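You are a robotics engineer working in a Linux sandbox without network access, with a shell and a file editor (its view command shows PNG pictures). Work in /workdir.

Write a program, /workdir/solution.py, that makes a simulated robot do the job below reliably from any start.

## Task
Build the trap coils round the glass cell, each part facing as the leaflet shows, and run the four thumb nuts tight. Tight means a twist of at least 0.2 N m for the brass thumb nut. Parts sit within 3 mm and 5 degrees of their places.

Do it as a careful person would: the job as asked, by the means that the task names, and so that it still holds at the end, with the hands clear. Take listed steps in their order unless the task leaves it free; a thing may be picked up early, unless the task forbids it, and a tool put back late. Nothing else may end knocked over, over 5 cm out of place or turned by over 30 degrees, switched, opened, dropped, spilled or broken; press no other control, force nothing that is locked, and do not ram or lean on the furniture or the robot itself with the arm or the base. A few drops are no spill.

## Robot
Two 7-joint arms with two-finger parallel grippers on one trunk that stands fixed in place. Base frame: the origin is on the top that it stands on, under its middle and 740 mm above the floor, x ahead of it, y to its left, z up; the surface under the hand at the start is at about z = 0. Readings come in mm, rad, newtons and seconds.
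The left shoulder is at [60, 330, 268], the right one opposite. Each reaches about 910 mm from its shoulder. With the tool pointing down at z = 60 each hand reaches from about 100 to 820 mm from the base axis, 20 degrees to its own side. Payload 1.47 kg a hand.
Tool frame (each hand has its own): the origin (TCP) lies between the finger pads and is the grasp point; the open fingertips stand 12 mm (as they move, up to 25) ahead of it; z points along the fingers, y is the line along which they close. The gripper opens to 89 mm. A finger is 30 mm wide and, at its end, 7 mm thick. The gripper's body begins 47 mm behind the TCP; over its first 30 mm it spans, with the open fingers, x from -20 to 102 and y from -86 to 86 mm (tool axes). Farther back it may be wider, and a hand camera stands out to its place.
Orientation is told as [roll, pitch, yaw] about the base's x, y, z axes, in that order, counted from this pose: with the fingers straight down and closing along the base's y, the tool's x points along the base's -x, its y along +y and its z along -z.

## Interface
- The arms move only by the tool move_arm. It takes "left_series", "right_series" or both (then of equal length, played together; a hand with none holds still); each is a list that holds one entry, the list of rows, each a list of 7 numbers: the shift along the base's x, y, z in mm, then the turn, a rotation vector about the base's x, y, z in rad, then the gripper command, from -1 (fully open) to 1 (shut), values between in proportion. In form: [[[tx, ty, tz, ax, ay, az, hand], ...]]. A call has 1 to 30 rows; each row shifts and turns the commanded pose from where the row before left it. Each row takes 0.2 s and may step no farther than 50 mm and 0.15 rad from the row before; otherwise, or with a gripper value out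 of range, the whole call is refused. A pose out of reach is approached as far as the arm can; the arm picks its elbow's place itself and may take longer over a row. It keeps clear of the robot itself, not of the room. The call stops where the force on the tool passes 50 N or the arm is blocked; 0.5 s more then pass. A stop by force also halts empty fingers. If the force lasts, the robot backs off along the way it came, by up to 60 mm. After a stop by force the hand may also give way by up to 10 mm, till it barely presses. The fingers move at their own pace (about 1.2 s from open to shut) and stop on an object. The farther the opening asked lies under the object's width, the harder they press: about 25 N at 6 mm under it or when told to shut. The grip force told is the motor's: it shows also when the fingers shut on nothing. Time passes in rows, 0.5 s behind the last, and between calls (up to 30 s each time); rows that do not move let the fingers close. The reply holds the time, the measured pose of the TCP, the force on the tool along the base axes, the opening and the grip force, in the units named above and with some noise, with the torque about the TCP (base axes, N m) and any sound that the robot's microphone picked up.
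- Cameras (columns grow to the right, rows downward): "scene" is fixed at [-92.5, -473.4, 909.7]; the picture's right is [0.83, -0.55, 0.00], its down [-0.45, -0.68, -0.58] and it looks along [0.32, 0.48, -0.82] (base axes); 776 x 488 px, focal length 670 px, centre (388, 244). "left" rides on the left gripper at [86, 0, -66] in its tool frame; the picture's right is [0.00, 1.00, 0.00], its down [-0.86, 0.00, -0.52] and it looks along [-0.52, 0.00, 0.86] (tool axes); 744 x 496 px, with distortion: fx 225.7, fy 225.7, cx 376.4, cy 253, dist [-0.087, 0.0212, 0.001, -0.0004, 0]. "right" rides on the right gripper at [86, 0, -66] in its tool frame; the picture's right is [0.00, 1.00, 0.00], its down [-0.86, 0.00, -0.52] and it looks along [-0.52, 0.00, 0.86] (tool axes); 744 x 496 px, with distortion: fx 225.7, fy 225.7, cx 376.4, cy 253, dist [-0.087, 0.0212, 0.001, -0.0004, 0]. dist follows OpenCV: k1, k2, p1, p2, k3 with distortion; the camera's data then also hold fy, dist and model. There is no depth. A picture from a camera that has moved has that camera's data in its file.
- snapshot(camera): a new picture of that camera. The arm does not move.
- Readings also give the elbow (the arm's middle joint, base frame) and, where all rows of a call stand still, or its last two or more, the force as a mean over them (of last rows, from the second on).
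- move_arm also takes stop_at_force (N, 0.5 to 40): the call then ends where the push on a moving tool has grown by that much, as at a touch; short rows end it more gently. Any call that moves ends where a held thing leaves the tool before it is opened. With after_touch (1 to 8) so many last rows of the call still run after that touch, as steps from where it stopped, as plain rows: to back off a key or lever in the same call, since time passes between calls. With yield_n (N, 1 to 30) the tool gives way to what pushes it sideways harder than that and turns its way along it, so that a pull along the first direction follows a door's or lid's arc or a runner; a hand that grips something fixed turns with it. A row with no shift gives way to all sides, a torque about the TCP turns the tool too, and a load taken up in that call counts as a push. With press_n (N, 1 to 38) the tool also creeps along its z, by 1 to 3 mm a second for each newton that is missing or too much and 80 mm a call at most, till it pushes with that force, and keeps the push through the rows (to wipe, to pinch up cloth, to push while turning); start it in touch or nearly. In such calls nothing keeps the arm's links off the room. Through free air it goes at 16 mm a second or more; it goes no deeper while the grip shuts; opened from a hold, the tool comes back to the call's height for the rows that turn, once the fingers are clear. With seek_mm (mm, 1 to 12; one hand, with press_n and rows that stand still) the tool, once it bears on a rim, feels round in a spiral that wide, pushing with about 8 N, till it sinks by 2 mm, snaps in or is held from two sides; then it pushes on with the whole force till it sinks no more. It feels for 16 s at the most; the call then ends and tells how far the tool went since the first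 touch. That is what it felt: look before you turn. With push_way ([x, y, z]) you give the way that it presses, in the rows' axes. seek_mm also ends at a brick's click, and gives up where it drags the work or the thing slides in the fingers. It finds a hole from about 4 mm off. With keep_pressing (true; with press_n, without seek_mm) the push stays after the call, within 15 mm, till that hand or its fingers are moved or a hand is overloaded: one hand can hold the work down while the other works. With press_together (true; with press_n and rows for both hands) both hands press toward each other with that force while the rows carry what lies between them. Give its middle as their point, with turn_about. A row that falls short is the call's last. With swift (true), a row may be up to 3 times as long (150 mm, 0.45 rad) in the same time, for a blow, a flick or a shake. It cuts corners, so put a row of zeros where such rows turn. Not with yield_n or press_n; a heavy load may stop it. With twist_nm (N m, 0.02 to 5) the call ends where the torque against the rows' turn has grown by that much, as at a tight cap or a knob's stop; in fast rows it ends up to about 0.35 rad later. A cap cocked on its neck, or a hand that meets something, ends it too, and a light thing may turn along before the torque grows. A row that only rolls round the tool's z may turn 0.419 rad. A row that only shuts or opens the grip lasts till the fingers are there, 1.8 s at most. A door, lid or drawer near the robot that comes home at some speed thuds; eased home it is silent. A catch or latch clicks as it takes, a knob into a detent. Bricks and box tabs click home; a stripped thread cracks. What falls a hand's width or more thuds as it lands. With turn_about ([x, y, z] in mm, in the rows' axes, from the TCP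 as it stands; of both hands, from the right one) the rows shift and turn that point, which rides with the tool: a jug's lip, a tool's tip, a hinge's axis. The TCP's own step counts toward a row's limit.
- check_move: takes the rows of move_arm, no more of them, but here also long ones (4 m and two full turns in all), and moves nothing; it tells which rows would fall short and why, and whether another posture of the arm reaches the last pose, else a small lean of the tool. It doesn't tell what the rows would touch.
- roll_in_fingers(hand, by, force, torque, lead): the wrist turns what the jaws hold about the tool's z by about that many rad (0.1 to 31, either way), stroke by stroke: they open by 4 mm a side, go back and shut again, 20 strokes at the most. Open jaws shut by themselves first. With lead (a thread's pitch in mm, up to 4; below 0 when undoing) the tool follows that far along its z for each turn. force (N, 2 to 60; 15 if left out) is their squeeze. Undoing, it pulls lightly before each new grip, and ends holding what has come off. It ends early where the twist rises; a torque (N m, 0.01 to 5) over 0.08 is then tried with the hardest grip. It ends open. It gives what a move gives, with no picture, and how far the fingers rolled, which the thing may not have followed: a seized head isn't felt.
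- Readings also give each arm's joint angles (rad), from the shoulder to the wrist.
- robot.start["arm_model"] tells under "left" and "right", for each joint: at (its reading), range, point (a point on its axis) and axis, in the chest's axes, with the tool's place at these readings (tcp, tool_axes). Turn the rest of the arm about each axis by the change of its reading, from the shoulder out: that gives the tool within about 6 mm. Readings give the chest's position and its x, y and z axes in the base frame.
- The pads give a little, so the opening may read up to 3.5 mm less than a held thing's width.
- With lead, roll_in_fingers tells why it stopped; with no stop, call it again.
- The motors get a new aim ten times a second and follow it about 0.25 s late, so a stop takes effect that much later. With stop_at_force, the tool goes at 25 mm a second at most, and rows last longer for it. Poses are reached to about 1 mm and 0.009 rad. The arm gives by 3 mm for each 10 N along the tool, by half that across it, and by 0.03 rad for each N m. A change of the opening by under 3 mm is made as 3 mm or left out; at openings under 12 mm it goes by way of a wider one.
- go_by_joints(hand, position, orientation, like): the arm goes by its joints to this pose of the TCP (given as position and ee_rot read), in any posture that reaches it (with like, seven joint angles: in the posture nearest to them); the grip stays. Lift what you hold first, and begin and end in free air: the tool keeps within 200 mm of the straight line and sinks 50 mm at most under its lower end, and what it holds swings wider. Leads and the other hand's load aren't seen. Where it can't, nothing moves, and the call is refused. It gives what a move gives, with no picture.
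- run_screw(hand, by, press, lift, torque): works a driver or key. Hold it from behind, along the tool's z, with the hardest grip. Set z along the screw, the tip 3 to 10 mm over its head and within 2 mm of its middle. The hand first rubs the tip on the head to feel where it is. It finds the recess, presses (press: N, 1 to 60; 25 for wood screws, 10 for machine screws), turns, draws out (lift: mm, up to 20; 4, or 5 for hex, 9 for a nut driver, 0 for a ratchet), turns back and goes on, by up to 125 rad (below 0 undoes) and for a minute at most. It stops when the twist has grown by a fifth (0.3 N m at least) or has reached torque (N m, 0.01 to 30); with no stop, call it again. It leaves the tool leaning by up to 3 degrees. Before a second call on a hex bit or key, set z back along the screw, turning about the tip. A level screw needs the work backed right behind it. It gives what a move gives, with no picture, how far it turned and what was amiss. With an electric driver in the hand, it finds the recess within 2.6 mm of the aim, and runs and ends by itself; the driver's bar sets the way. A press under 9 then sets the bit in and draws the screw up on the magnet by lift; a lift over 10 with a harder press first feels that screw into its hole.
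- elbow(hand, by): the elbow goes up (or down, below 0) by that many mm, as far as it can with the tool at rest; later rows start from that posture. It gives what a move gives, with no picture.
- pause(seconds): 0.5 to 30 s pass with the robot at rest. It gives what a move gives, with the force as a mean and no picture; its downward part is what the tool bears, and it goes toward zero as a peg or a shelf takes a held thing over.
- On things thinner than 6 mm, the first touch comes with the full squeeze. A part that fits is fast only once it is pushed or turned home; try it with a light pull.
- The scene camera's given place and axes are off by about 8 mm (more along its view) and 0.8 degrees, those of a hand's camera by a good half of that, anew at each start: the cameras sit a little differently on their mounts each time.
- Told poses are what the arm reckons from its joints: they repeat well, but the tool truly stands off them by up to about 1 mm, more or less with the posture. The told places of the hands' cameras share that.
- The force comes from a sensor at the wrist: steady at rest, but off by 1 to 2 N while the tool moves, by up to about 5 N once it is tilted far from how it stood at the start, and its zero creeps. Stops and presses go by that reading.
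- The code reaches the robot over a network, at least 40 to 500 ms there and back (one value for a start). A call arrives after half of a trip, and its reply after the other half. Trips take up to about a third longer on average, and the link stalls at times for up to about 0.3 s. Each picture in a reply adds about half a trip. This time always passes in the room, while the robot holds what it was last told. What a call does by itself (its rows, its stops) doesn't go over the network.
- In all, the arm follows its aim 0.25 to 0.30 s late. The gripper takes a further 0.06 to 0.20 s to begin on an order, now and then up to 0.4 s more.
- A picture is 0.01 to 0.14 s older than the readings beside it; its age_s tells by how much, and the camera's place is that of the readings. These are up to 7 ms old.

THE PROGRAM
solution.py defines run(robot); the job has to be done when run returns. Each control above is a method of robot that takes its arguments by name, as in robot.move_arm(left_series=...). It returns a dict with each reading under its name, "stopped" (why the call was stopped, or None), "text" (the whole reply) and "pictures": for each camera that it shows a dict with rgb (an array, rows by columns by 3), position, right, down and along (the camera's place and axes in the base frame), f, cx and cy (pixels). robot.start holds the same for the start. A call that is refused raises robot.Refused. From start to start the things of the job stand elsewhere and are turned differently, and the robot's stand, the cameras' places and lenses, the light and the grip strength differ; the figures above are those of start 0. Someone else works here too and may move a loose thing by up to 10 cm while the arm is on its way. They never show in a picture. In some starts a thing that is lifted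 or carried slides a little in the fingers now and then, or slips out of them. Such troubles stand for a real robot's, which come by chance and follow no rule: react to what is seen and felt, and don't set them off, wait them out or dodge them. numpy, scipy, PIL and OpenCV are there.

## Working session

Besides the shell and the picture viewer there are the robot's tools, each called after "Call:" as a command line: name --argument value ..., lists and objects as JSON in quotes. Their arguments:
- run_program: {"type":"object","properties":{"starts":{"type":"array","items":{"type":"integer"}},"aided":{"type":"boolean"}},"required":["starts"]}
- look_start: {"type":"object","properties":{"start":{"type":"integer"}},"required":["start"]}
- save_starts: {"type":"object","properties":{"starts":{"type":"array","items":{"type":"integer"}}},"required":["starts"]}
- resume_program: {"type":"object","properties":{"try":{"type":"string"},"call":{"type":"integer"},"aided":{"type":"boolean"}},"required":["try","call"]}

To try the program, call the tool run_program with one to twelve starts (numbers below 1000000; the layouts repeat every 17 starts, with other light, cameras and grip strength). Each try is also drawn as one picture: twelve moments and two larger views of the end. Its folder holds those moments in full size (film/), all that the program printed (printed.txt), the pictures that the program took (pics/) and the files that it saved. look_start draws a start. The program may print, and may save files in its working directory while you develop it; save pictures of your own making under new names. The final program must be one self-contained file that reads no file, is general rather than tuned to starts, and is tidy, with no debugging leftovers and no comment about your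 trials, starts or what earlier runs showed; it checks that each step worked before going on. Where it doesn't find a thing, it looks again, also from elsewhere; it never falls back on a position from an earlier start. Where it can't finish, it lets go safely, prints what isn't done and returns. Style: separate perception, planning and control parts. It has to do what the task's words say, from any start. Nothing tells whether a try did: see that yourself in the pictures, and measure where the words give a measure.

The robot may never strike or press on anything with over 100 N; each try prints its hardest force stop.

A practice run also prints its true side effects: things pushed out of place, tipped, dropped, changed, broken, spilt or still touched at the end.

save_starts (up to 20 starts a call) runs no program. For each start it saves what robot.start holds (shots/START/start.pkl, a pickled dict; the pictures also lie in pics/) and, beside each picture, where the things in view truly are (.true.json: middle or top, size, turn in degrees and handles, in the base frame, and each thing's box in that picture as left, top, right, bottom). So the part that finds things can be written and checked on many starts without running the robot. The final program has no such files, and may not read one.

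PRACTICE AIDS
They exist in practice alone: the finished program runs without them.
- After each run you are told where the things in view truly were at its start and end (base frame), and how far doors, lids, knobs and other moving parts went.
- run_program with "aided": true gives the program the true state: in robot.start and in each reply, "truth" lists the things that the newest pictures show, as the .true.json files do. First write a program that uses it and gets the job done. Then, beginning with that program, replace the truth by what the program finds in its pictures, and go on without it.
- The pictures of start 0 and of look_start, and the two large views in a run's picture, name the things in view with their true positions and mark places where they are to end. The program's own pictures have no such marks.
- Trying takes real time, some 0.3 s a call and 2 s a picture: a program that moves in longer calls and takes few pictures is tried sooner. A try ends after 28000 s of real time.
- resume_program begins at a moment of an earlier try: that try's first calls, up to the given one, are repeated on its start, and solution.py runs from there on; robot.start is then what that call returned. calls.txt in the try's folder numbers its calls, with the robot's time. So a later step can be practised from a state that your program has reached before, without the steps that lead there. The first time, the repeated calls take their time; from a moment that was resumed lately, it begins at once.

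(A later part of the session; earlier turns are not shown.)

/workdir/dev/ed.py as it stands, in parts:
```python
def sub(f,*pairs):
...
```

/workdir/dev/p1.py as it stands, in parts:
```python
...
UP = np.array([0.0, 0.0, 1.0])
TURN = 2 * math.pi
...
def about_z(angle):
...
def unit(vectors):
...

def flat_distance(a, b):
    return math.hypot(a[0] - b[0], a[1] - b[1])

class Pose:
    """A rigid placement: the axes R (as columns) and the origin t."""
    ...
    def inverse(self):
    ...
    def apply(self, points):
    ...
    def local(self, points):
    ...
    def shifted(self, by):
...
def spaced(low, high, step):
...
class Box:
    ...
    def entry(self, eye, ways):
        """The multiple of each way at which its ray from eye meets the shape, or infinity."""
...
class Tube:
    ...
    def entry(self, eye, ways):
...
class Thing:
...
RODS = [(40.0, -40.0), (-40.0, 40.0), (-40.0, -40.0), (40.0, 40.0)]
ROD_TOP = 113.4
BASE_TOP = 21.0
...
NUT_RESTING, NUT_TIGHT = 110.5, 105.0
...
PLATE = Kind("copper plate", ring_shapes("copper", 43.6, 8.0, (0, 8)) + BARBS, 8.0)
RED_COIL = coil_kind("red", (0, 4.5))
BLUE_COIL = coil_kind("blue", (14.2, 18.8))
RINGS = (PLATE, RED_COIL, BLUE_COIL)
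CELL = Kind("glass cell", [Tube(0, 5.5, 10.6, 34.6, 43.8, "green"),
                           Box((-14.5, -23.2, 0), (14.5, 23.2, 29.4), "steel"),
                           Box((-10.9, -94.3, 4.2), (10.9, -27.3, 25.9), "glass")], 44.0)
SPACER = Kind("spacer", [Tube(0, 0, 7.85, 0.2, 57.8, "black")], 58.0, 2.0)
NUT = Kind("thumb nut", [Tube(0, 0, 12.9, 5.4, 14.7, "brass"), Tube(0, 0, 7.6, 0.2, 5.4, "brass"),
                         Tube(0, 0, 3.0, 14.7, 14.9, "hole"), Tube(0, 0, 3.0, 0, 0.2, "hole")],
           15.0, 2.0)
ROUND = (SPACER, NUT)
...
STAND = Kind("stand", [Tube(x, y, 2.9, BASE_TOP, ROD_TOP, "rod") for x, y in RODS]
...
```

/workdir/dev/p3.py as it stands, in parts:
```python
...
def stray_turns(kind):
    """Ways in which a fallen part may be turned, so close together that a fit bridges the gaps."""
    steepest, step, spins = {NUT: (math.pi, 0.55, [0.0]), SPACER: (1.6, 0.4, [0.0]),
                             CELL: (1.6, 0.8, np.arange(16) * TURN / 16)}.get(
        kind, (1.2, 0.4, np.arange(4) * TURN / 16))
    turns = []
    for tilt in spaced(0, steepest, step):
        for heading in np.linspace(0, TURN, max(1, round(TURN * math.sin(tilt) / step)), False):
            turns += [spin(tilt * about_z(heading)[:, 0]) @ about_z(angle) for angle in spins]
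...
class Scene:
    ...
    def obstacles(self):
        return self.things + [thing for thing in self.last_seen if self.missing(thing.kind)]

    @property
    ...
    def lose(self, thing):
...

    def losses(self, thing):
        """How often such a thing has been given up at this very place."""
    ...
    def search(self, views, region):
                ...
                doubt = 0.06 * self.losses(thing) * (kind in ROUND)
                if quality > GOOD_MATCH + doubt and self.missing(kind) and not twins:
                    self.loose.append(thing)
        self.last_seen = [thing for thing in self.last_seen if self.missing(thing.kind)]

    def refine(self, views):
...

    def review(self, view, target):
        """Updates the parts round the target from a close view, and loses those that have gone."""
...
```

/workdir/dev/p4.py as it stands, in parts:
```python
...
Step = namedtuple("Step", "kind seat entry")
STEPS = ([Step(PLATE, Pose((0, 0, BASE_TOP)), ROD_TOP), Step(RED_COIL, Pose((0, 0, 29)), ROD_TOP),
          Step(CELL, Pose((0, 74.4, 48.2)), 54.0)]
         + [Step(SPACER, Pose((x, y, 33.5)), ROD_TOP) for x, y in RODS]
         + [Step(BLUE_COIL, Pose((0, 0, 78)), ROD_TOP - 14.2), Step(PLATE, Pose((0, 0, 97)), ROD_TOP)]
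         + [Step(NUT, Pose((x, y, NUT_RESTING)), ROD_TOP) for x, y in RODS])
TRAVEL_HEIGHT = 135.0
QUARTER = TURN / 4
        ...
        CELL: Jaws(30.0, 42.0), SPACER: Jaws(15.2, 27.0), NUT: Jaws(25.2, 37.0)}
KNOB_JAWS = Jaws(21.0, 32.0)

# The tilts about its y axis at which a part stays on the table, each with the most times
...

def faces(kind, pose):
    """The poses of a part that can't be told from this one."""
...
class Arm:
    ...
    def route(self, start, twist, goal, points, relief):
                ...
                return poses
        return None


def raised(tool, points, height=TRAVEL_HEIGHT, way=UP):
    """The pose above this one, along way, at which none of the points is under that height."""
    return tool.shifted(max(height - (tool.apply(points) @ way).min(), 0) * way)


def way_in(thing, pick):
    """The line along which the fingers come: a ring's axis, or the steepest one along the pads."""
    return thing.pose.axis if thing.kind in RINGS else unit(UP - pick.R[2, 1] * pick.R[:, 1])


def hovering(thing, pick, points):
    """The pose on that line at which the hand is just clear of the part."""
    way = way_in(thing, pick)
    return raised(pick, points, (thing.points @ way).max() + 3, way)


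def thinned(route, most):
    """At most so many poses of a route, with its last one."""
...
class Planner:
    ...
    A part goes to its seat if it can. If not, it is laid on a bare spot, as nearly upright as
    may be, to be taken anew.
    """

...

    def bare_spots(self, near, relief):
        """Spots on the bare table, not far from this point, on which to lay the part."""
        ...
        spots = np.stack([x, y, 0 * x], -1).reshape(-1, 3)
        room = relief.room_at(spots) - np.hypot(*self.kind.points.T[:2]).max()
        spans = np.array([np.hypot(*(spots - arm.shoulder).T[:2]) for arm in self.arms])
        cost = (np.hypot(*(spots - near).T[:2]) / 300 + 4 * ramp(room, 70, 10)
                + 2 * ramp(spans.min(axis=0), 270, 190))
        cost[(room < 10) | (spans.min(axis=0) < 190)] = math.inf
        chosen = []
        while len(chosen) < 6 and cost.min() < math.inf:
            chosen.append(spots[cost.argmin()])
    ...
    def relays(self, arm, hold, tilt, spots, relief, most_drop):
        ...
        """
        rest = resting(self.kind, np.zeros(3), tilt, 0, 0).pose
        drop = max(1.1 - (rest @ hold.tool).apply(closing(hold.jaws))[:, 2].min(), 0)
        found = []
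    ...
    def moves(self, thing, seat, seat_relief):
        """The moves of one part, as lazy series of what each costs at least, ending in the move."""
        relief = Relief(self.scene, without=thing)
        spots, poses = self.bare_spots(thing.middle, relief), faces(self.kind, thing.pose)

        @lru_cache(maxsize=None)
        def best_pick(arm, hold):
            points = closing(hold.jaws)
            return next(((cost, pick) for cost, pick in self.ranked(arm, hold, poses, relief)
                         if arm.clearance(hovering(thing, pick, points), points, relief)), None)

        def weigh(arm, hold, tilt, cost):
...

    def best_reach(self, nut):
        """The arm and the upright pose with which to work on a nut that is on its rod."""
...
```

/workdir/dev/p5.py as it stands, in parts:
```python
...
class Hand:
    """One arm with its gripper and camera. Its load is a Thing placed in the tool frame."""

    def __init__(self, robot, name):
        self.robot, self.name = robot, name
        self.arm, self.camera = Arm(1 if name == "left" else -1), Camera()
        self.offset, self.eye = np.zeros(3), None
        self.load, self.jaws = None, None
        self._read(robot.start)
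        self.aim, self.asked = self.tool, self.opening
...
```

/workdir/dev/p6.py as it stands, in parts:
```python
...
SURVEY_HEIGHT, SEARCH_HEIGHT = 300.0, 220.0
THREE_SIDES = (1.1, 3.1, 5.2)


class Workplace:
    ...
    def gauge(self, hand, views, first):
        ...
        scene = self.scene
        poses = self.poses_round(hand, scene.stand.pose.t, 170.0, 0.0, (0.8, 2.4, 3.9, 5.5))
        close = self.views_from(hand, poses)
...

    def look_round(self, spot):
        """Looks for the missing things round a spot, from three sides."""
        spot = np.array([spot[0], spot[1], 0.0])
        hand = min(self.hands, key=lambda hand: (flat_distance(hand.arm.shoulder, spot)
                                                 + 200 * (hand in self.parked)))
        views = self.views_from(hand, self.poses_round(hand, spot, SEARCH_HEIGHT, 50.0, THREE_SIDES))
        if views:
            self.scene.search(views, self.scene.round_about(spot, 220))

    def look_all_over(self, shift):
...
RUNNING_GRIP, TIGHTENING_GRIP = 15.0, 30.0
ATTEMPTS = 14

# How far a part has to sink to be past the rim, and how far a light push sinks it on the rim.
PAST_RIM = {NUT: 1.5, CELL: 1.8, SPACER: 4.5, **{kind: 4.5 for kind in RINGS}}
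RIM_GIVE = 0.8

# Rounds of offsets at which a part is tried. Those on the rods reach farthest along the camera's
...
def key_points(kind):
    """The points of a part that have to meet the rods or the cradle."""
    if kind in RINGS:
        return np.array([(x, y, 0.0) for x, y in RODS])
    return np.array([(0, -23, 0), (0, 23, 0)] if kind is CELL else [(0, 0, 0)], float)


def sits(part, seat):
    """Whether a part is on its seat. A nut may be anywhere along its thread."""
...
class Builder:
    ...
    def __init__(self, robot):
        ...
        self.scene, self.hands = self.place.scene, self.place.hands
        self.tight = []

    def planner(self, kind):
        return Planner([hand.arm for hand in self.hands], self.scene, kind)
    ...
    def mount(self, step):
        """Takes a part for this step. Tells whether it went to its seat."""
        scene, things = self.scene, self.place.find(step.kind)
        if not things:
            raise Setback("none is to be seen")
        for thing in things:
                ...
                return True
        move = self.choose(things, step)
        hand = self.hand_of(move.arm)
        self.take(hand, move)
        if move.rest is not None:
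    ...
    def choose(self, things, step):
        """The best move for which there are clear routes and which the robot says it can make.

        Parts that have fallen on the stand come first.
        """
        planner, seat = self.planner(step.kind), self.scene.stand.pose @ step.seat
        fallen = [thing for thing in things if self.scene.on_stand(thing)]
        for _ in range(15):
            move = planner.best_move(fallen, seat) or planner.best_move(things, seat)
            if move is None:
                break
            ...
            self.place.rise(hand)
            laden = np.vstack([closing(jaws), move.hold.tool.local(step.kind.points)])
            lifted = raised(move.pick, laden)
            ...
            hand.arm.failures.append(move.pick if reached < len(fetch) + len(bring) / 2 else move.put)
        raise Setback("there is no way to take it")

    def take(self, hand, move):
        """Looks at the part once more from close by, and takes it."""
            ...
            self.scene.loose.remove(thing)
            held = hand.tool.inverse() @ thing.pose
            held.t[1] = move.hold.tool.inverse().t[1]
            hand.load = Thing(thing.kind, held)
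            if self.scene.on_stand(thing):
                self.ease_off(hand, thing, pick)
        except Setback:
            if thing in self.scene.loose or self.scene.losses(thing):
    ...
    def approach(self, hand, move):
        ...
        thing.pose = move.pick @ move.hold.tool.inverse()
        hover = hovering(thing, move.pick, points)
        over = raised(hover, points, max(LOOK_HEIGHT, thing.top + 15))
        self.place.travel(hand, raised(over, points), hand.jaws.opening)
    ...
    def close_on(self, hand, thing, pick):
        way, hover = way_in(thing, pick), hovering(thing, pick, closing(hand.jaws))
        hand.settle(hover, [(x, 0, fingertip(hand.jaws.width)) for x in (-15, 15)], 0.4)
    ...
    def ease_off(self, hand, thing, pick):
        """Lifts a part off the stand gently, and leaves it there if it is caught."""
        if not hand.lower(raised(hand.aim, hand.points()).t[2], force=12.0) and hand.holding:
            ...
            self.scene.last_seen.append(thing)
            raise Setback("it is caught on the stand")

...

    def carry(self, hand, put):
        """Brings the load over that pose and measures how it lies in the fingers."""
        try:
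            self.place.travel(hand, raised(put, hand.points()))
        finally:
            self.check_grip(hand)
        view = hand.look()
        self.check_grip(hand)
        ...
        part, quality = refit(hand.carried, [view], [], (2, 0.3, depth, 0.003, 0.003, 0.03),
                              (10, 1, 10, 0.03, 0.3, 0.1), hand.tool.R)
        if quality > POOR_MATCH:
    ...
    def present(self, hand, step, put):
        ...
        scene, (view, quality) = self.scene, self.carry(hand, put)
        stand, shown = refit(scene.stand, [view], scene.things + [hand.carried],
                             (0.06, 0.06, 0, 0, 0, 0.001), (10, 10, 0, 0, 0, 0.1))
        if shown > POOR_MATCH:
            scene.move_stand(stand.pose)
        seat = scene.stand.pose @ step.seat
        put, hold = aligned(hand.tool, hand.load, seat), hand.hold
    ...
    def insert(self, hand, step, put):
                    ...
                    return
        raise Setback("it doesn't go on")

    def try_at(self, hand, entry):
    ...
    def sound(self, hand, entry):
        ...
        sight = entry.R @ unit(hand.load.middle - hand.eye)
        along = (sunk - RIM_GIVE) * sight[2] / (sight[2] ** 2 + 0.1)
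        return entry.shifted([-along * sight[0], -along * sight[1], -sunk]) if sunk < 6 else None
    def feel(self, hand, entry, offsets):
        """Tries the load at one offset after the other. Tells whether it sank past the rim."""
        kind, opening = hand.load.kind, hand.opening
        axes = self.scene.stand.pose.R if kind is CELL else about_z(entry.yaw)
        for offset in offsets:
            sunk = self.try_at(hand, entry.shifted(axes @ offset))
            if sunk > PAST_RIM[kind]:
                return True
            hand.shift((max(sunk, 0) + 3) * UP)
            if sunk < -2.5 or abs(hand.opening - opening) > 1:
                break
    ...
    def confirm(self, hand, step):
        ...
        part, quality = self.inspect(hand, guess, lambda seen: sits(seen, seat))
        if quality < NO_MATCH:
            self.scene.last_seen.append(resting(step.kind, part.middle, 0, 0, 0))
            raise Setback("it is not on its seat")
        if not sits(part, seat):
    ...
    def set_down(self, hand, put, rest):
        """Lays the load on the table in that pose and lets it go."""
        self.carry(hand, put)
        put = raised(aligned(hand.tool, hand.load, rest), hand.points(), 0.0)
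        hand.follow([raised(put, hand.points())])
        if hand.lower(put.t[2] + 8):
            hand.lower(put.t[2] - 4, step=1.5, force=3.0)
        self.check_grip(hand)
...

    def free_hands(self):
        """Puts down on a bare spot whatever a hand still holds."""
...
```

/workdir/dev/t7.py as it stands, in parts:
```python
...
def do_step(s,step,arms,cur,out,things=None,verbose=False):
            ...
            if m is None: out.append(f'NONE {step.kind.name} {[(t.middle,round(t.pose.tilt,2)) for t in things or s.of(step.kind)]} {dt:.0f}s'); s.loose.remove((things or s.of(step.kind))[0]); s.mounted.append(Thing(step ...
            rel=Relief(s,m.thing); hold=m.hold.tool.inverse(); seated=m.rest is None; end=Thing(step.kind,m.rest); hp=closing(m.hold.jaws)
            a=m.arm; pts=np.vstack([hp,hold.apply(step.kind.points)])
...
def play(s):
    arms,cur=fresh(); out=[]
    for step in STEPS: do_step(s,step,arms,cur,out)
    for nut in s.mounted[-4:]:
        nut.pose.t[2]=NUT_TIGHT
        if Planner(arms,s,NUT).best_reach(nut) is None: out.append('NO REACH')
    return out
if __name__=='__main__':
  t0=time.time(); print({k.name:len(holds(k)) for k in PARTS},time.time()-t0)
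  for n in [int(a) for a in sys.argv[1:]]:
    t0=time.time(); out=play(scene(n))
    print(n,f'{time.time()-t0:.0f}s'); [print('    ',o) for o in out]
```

```bash
cd /workdir; mkdir -p dev_020; cp dev/p?.py dev_020/; cat dev/ed.py; cat > /tmp/e.py <<'E'
exec(open('/workdir/dev/ed.py').read())
sub('p1.py','''def flat_distance(a, b):''','''def axes_with(y, z):
    return np.stack([np.cross(y, z), y, z], 1)


def flat_distance(a, b):''')
sub('p3.py','''    steepest, step, spins = {NUT: (math.pi, 0.55, [0.0]), SPACER: (1.6, 0.4, [0.0]),
                             CELL: (1.6, 0.8, np.arange(16) * TURN / 16)}.get(
        kind, (1.2, 0.4, np.arange(4) * TURN / 16))
    turns = []
    for tilt in spaced(0, steepest, step):
''','''    step = {NUT: 0.55, CELL: 0.8}.get(kind, 0.4)
    spins = np.arange(1 if kind in ROUND else 16 if kind is CELL else 4) * TURN / 16
    turns = []
    for tilt in spaced(0, 1.6 if kind in (SPACER, PLATE, CELL) else math.pi, step):
''',
'''                if quality > GOOD_MATCH + doubt and self.missing(kind) and not twins:
                    self.loose.append(thing)
        self.last_seen = [thing for thing in self.last_seen if self.missing(thing.kind)]
''','''                if quality > GOOD_MATCH + doubt and self.missing(kind) and not twins:
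                    self.regain(thing)
''',
'''        return self.things + [thing for thing in self.last_seen if self.missing(thing.kind)]
''','''        return self.things + self.last_seen
''',
'''    def losses(self, thing):''','''    def regain(self, thing):
        lost = [old for old in self.last_seen if old.kind is thing.kind]
        if lost:
            self.last_seen.remove(min(lost, key=lambda old: flat_distance(old.middle, thing.middle)))
        self.loose.append(thing)

    def losses(self, thing):''',
'''    def review(self, view, target):''','''    def audit(self, views):
        """Measures the stand anew, and loses the mounted parts that are plainly not there."""
        stand, quality = refit(self.stand, views, self.things, (0.3, 0.3, 0, 0, 0, 0.003), ON_LEVEL)
        if quality > FAIR_MATCH:
            self.move_stand(stand.pose)
        for part in list(self.mounted):
            seen = Thing(part.kind, part.pose)
            fit(seen, views, self.besides(part), (1, 1, 1, 0, 0, 0.02), (2.5, 1.5, 1))
            quality, length = match(seen, views, self.besides(part))
            if quality < NO_MATCH and length > 60:
                self.mounted.remove(part)
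                self.last_seen.append(part)

    def review(self, view, target):''')
sub('p4.py','''STEPS = ([Step(PLATE, Pose((0, 0, BASE_TOP)), ROD_TOP), Step(RED_COIL, Pose((0, 0, 29)), ROD_TOP),
          Step(CELL, Pose((0, 74.4, 48.2)), 54.0)]
         + [Step(SPACER, Pose((x, y, 33.5)), ROD_TOP) for x, y in RODS]
         + [Step(BLUE_COIL, Pose((0, 0, 78)), ROD_TOP - 14.2), Step(PLATE, Pose((0, 0, 97)), ROD_TOP)]
         + [Step(NUT, Pose((x, y, NUT_RESTING)), ROD_TOP) for x, y in RODS])
''','''ROD_END = 114.0
STEPS = ([Step(PLATE, Pose((0, 0, BASE_TOP)), ROD_END), Step(RED_COIL, Pose((0, 0, 29)), ROD_END),
          Step(CELL, Pose((0, 74.4, 48.2)), 54.0)]
         + [Step(SPACER, Pose((x, y, 33.5)), ROD_END) for x, y in RODS]
         + [Step(BLUE_COIL, Pose((0, 0, 78)), ROD_END - 14.2), Step(PLATE, Pose((0, 0, 97)), ROD_END)]
         + [Step(NUT, Pose((x, y, NUT_RESTING)), ROD_END) for x, y in RODS])
''',
'''KNOB_JAWS = Jaws(21.0, 32.0)
''','''KNOB_JAWS, EAR_JAWS, DRAGGING_JAWS = Jaws(21.0, 32.0), Jaws(18.6, 31.0), Jaws(6.0, 6.0)

# A ring that is held by an ear swings on it as on a hinge: the ears' middles, how far the ring
# hangs down from one, and the slope at which it is let go when it is laid out.
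EARS = {kind: np.array([(x, y, height) for x, y in RODS])
        for kind, height in ((PLATE, 4.0), (RED_COIL, 2.25), (BLUE_COIL, 16.5))}
EAR_SPAN, LAID_SLOPE = 122.4, 0.35
''',
'''    if kind in RINGS:
        return ring_holds(kind)
    asides''','''    if kind in RINGS:
        return ring_holds(kind) + [
            hold for ear in EARS[kind]
            for hold in cross_holds(kind, EAR_JAWS, ear, math.atan2(ear[1], ear[0]) + np.array([0, math.pi]),
                                    180, (0, 8, -8), (6, 2.8, 1.1), cost=8.0)]
    asides''',
'''def faces(kind, pose):''','''def pinched_ear(kind, hold):
    """The middle of the ear that is between the pads, and the way from the ring's middle to it."""
    ear = min(EARS[kind], key=lambda ear: np.linalg.norm(hold.tool.local(ear) - 20 * UP))
    return ear, unit(ear * [1, 1, 0])


def along_pads(tool):
    """The steepest way up along the pads."""
    return unit(UP - tool.R[2, 1] * tool.R[:, 1])


def borne(kind, hold, tool):
    """How a part that is held so lies in the tool frame once it is lifted."""
    if hold.jaws != EAR_JAWS:
        return hold.tool.inverse()
    ear, outward = pinched_ear(kind, hold)
    turn = axes_with((0, 1, 0), along_pads(tool) @ tool.R) @ axes_with(hold.tool.R[:, 1], outward).T
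    return Pose(hold.tool.local(ear) - turn @ ear, turn)


def laying(kind, hold, slope):
    """The upright tool as it lays a ring out by an ear, in the frame in which the ring ends flat."""
    ear, outward = pinched_ear(kind, hold)
    turn = axes_with(hold.tool.R[:, 1], -UP)
    spot = ear * [1, 1, 0] + EAR_SPAN * (1.15 * (math.cos(slope) - 1) * outward + math.sin(slope) * UP)
    return Pose(spot - turn @ hold.tool.local(ear), turn)


def faces(kind, pose):''',
'''def way_in(thing, pick):
    """The line along which the fingers come: a ring's axis, or the steepest one along the pads."""
    return thing.pose.axis if thing.kind in RINGS else unit(UP - pick.R[2, 1] * pick.R[:, 1])


def hovering(thing, pick, points):
    """The pose on that line at which the hand is just clear of the part."""
    way = way_in(thing, pick)
    return raised(pick, points, (thing.points @ way).max() + 3, way)
''','''def way_in(thing, pick, jaws):
    """The line along which the fingers come: along the bore if one goes into it."""
    return thing.pose.axis if thing.kind in RINGS and jaws != EAR_JAWS else along_pads(pick)


def hovering(thing, pick, jaws):
    """The pose on that line at which the hand is just clear of the part."""
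    way = way_in(thing, pick, jaws)
    return raised(pick, closing(jaws), (thing.points @ way).max() + 3, way)
''',
'''    may be, to be taken anew.
''','''    may be, to be taken anew. One that the fingers can't get round is dragged into the open.
''',
'''    def bare_spots(self, near, relief):''','''    def crowding(self, spots, relief):
        """How badly each spot suits the part; from 6 on, it doesn't fit there or is out of reach."""
        room = relief.room_at(spots) - np.hypot(*self.kind.points.T[:2]).max()
        span = np.min([np.hypot(*(spots - arm.shoulder).T[:2]) for arm in self.arms], axis=0)
        return 4 * ramp(room, 70, 10) + 2 * ramp(span, 270, 190) + 6 * ((room < 10) | (span < 190))

    def bare_spots(self, near, relief):''',
'''        room = relief.room_at(spots) - np.hypot(*self.kind.points.T[:2]).max()
        spans = np.array([np.hypot(*(spots - arm.shoulder).T[:2]) for arm in self.arms])
        cost = (np.hypot(*(spots - near).T[:2]) / 300 + 4 * ramp(room, 70, 10)
                + 2 * ramp(spans.min(axis=0), 270, 190))
        cost[(room < 10) | (spans.min(axis=0) < 190)] = math.inf
        chosen = []
''','''        cost = self.crowding(spots, relief)
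        cost = np.where(cost < 6, cost + np.hypot(*(spots - near).T[:2]) / 300, math.inf)
        chosen = []
''',
'''        rest = resting(self.kind, np.zeros(3), tilt, 0, 0).pose
        drop =''','''        if hold.jaws == EAR_JAWS:
            hold = hold._replace(tool=laying(self.kind, hold, LAID_SLOPE))
        rest = resting(self.kind, np.zeros(3), tilt, 0, 0).pose
        drop =''',
'''        relief = Relief(self.scene, without=thing)
        spots, poses = self.bare_spots(thing.middle, relief), faces(self.kind, thing.pose)

        @lru_cache(maxsize=None)
        def best_pick(arm, hold):
            points = closing(hold.jaws)
            return next(((cost, pick) for cost, pick in self.ranked(arm, hold, poses, relief)
                         if arm.clearance(hovering(thing, pick, points), points, relief)), None)
''','''        relief, whole = Relief(self.scene, without=thing), Relief(self.scene)
        spots, poses = self.bare_spots(thing.middle, relief), faces(self.kind, thing.pose)

        def open_to(arm, pick, jaws):
            if jaws == EAR_JAWS and not arm.clearance(pick, hand_points(jaws.opening, jaws.opening), whole):
                return False
            return arm.clearance(hovering(thing, pick, jaws), closing(jaws), relief) > 0

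        @lru_cache(maxsize=None)
        def best_pick(arm, hold):
            return next(((cost, pick) for cost, pick in self.ranked(arm, hold, poses, relief)
                         if open_to(arm, pick, hold.jaws)), None)
''',
'''    def best_reach(self, nut):''','''    def best_drag(self, thing):
        """The arm, the pose with the fingertips on top of a part and the shift that frees it, or None."""
        relief, points = Relief(self.scene, without=thing), thing.points
        top = points[np.argmax(points[:, 2] - 0.3 * np.hypot(*(points - thing.middle).T[:2]))]
        turns = [about_z(k * TURN / 12) for k in range(12)]
        shifts = np.array([70 * turn[:, 0] for turn in turns])
        crowding, ways = self.crowding(top + shifts, relief) + self.crowding(top + 2 * shifts, relief), []
        for arm, lean in product(self.arms, (0, 0.5, -0.5, 1.0, -1.0)):
            hold = Hold(pads_on(DRAGGING_JAWS, 0, 0, lean, 15 * np.sign(lean)), DRAGGING_JAWS, 0)
            for cost, start in self.ranked(arm, hold, [Pose(top, turn) for turn in turns], relief):
                ways += [(cost + more + max(arm.cost(start.shifted(share * shift), closing(hold.jaws), relief)
                                            for share in (0.3, 0.6, 1)), arm, start, shift)
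                         for shift, more in zip(shifts, crowding)]
        return min((way for way in ways if way[0] < math.inf), key=itemgetter(0), default=[0])[1:] or None

    def best_reach(self, nut):''')
sub('p5.py','''        self.load, self.jaws = None, None
''','''        self.load, self.jaws, self.plumb = None, None, UP
''','''    """One arm with its gripper and camera. Its load is a Thing placed in the tool frame."""
''','''    """One arm with its gripper and camera.

    Its load is a Thing placed in the tool frame, where plumb is the way that was up when it was taken.
    """
''')
sub('p6.py','''THREE_SIDES = (1.1, 3.1, 5.2)
''','''THREE_SIDES, FOUR_SIDES = (1.1, 3.1, 5.2), (0.8, 2.4, 3.9, 5.5)
''','''170.0, 0.0, (0.8, 2.4, 3.9, 5.5))''','''170.0, 0.0, FOUR_SIDES)''',
'''    def look_round(self, spot):
        """Looks for the missing things round a spot, from three sides."""
        spot = np.array([spot[0], spot[1], 0.0])
        hand = min(self.hands, key=lambda hand: (flat_distance(hand.arm.shoulder, spot)
                                                 + 200 * (hand in self.parked)))
        views = self.views_from(hand, self.poses_round(hand, spot, SEARCH_HEIGHT, 50.0, THREE_SIDES))
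        if views:
            self.scene.search(views, self.scene.round_about(spot, 220))
''','''    def views_round(self, spot, sides):
        hand = min(self.hands, key=lambda hand: (flat_distance(hand.arm.shoulder, spot)
                                                 + 200 * (hand in self.parked)))
        return self.views_from(hand, self.poses_round(hand, spot * [1, 1, 0], SEARCH_HEIGHT, 50.0, sides))

    def check_stand(self):
        """Makes sure of the stand's place and of what is mounted on it."""
        views = self.views_round(self.scene.stand.pose.t, FOUR_SIDES)
        if views:
            self.scene.audit(views)

    def look_round(self, spot):
        views = self.views_round(spot, THREE_SIDES)
        if views:
            self.scene.search(views, self.scene.round_about(spot, 220))
''',
'''ATTEMPTS = 14

# How far a part has to sink to be past the rim, and how far a light push sinks it on the rim.
PAST_RIM = {NUT: 1.5, CELL: 1.8, SPACER: 4.5, **{kind: 4.5 for kind in RINGS}}
RIM_GIVE = 0.8
''','''ATTEMPTS = 20

# Between what depths a part sinks when it has found its way. A nut that sinks more is beside its rod.
SINKING = {NUT: (1.9, 4.5), CELL: (1.8, math.inf), **{kind: (4.5, math.inf) for kind in (SPACER, *RINGS)}}
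''',
'''        self.tight = []

    def planner''','''        self.tight, self.shaken = [], False

    def planner''',
'''        for step in STEPS:
            self.persist(self.mount, step)
        for nut in self.scene.mounted[-len(RODS):]:
            self.persist(self.tighten, nut)
            self.tight.append(nut)

    def undone(self):
        mounting = [f"mounting a {step.kind.name}" for step in STEPS[len(self.scene.mounted):]]
        return mounting + [f"making sure that {len(RODS) - len(self.tight)} of the nuts are tight"]
''','''        for _ in range(2 * len(STEPS)):
            if self.pending():
                self.persist(self.mount, self.pending()[0])
        for nut in [part for part in self.scene.mounted if part.kind is NUT]:
            self.persist(self.tighten, nut)
            self.tight.append(nut)
        self.place.check_stand()
        if self.pending():
            raise Setback("not all parts are seen on their seats")

    def pending(self):
        """The steps whose seats are empty."""
        scene = self.scene
        return [step for step in STEPS
                if not any(part.kind is step.kind
                           and np.linalg.norm(scene.stand.pose.local(part.pose.t) - step.seat.t) < 12
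                           for part in scene.mounted)]

    def undone(self):
        loose = len(RODS) - len(self.tight)
        return ([f"mounting a {step.kind.name}" for step in self.pending()]
                + [f"making sure that {loose} of the nuts are tight"] * (loose > 0))
''',
'''        """Takes a part for this step. Tells whether it went to its seat."""
        scene, things = self.scene, self.place.find(step.kind)
        if not things:
''','''        """Takes a part for this step. Tells whether it's seated, or an earlier step has come undone."""
        scene, things = self.scene, self.place.find(step.kind)
        fallen = [thing for thing in things if scene.on_stand(thing)]
        if self.shaken and not fallen:
            self.shaken = False
            self.place.check_stand()
            if self.pending()[0] is not step:
                return True
        if not things:
''',
'''        move = self.choose(things, step)
        hand = self.hand_of(move.arm)
''','''        self.shaken |= bool(fallen)
        move = self.choose(fallen or things, step)
        if move is None:
            self.drag(fallen or things)
            return False
        hand = self.hand_of(move.arm)
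''',
'''        """The best move for which there are clear routes and which the robot says it can make.

        Parts that have fallen on the stand come first.
        """
        planner, seat = self.planner(step.kind), self.scene.stand.pose @ step.seat
        fallen = [thing for thing in things if self.scene.on_stand(thing)]
        for _ in range(15):
            move = planner.best_move(fallen, seat) or planner.best_move(things, seat)
''','''        """The best move for which there are clear routes and which the robot can make, or None."""
        planner, seat = self.planner(step.kind), self.scene.stand.pose @ step.seat
        for _ in range(80):
            move = planner.best_move(things, seat)
''',
'''move.hold.tool.local(step.kind.points)])''','''borne(step.kind, move.hold, move.pick).apply(step.kind.points)])''',
'''        raise Setback("there is no way to take it")

    def take''','''        return None

    def drag(self, things):
        """Draws one of these parts toward the open table with the fingertips."""
        for thing in things:
            way = self.planner(thing.kind).best_drag(thing)
            if way is not None:
                hand, start, shift = self.hand_of(way[0]), *way[1:]
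                hand.arm.failures.append(start)
                self.place.travel(hand, raised(start, closing(DRAGGING_JAWS)), DRAGGING_JAWS.opening)
                if hand.lower(start.t[2] + 5):
                    hand.bear_down(start.t[2] - 4)
                    hand.shift(shift, step=4.0, stop_at_force=10.0)
                self.scene.lose(thing)
                self.place.rise(hand)
                return
        self.scene.lose(things[0])
        raise Setback("there is no way to take it")

    def take''',
'''            held = hand.tool.inverse() @ thing.pose
            held.t[1] = move.hold.tool.inverse().t[1]
            hand.load = Thing(thing.kind, held)
            if self.scene.on_stand(thing):
''','''            held = hand.tool.inverse() @ thing.pose
            held.t[1] = move.hold.tool.inverse().t[1]
            held = borne(thing.kind, move.hold._replace(tool=held.inverse()), hand.tool)
            hand.load, hand.plumb = Thing(thing.kind, held), along_pads(hand.tool) @ hand.tool.R
            if self.scene.on_stand(thing) or hand.jaws == EAR_JAWS:
''',
'''        hover = hovering(thing, move.pick, points)
''','''        hover = hovering(thing, move.pick, hand.jaws)
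''',
'''way_in(thing, pick), hovering(thing, pick, closing(hand.jaws))''','''way_in(thing, pick, hand.jaws), hovering(thing, pick, hand.jaws)''',
'''        """Lifts a part off the stand gently, and leaves it there if it is caught."""''','''        """Lifts a part gently, and leaves it where it was if it is caught."""''',
'''            raise Setback("it is caught on the stand")''','''            raise Setback("it is caught on something")''',
'''(10, 1, 10, 0.03, 0.3, 0.1), hand.tool.R)''','''(10, 1, 10, 0.03, 0.3, 0.1), hand.tool.R @ axes_with((0, 1, 0), hand.plumb))''',
'''        stand, shown = refit(scene.stand, [view], scene.things + [hand.carried],
                             (0.06, 0.06, 0, 0, 0, 0.001), (10, 10, 0, 0, 0, 0.1))
        if shown > POOR_MATCH:
            scene.move_stand(stand.pose)
''','''        stand, others = Thing(STAND, scene.stand.pose), scene.besides(scene.stand) + [hand.carried]
        fit(stand, [view], others, (0.06, 0.06, 0, 0, 0, 0.001), (2.5, 1.5, 1, 1))
        if match(stand, [view], others)[0] > POOR_MATCH:
            scene.move_stand(stand.pose)
''',
'''                    return
        raise Setback("it doesn't go on")''','''                    return
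        self.shaken = True
        raise Setback("it doesn't go on")''',
'''(sunk - RIM_GIVE) * sight[2]''','''sunk * sight[2]''',
'''        kind, opening = hand.load.kind, hand.opening
        axes = self.scene.stand.pose.R if kind is CELL else about_z(entry.yaw)
''','''        (least, most), opening = SINKING[hand.load.kind], hand.opening
        axes = self.scene.stand.pose.R if hand.load.kind is CELL else about_z(entry.yaw)
''','''            if sunk > PAST_RIM[kind]:
''','''            if least < sunk < most:
''','''            if sunk < -2.5 or abs(''','''            if not -2.5 < sunk < most or abs(''',
'''        if quality < NO_MATCH:
            self.scene.last_seen.append(resting(step.kind, part.middle, 0, 0, 0))
''','''        self.shaken |= quality < NO_MATCH or not sits(part, seat)
        if quality < NO_MATCH:
            self.scene.last_seen.append(resting(step.kind, part.middle, 0, 0, 0))
''',
'''        """Lays the load on the table in that pose and lets it go."""
        self.carry(hand, put)
''','''        """Lays the load on the table in that pose and lets it go."""
        if hand.jaws == EAR_JAWS:
            self.lay_out(hand, rest)
            return
        self.carry(hand, put)
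''',
'''    def free_hands(self):''','''    def lay_out(self, hand, rest):
        """Stands a hanging ring on the table and leans it over to that pose, where it is sought anew."""
        ring = Thing(hand.load.kind, rest)
        top, *arc = [rest @ laying(ring.kind, hand.hold, slope)
                     for slope in np.linspace(QUARTER, LAID_SLOPE, 9)]
        self.bring(hand, top.shifted(TRAVEL_HEIGHT * UP))
        if hand.lower(top.t[2] + 10):
            hand.lower(top.t[2] - 10, step=1.5, force=3.0)
        self.check_grip(hand)
        off = hand.aim.t - top.t - UP
        hand.follow([pose.shifted(off) for pose in arc], step=5.0, stop_at_force=20.0)
        self.scene.last_seen.append(ring)
        self.let_go(hand)

    def free_hands(self):''',
'''    def carry(self, hand, put):
        """Brings the load over that pose and measures how it lies in the fingers."""
        try:
            self.place.travel(hand, raised(put, hand.points()))
        finally:
            self.check_grip(hand)
''','''    def bring(self, hand, goal):
        try:
            self.place.travel(hand, goal)
        finally:
            self.check_grip(hand)

    def carry(self, hand, put):
        """Brings the load over that pose and measures how it lies in the fingers."""
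        self.bring(hand, raised(put, hand.points()))
''')
E
python3 /tmp/e.py; sed -i 's/hold=m.hold.tool.inverse()/hold=borne(step.kind,m.hold,m.pick)/' dev/t7.py; sh dev/build.sh; python3 -m pyflakes solution.py 2>&1 | head
```

```text
def sub(f,*pairs):
    f='/workdir/dev/'+f; s=open(f).read()
    for a,b in zip(pairs[::2],pairs[1::2]):
        assert s.count(a)==1,(s.count(a),a)
        s=s.replace(a,b)
    open(f,'w').write(s)
def cut(f,a,b,new):
    """replaces from the start of a up to (not including) b"""
    f='/workdir/dev/'+f; s=open(f).read(); assert s.count(a)==1,(s.count(a),a)
    i=s.index(a); j=s.index(b,i+1) if b else len(s); open(f,'w').write(s[:i]+new+s[j:])
2313 ../solution.py
python3.13: No module named pyflakes
```

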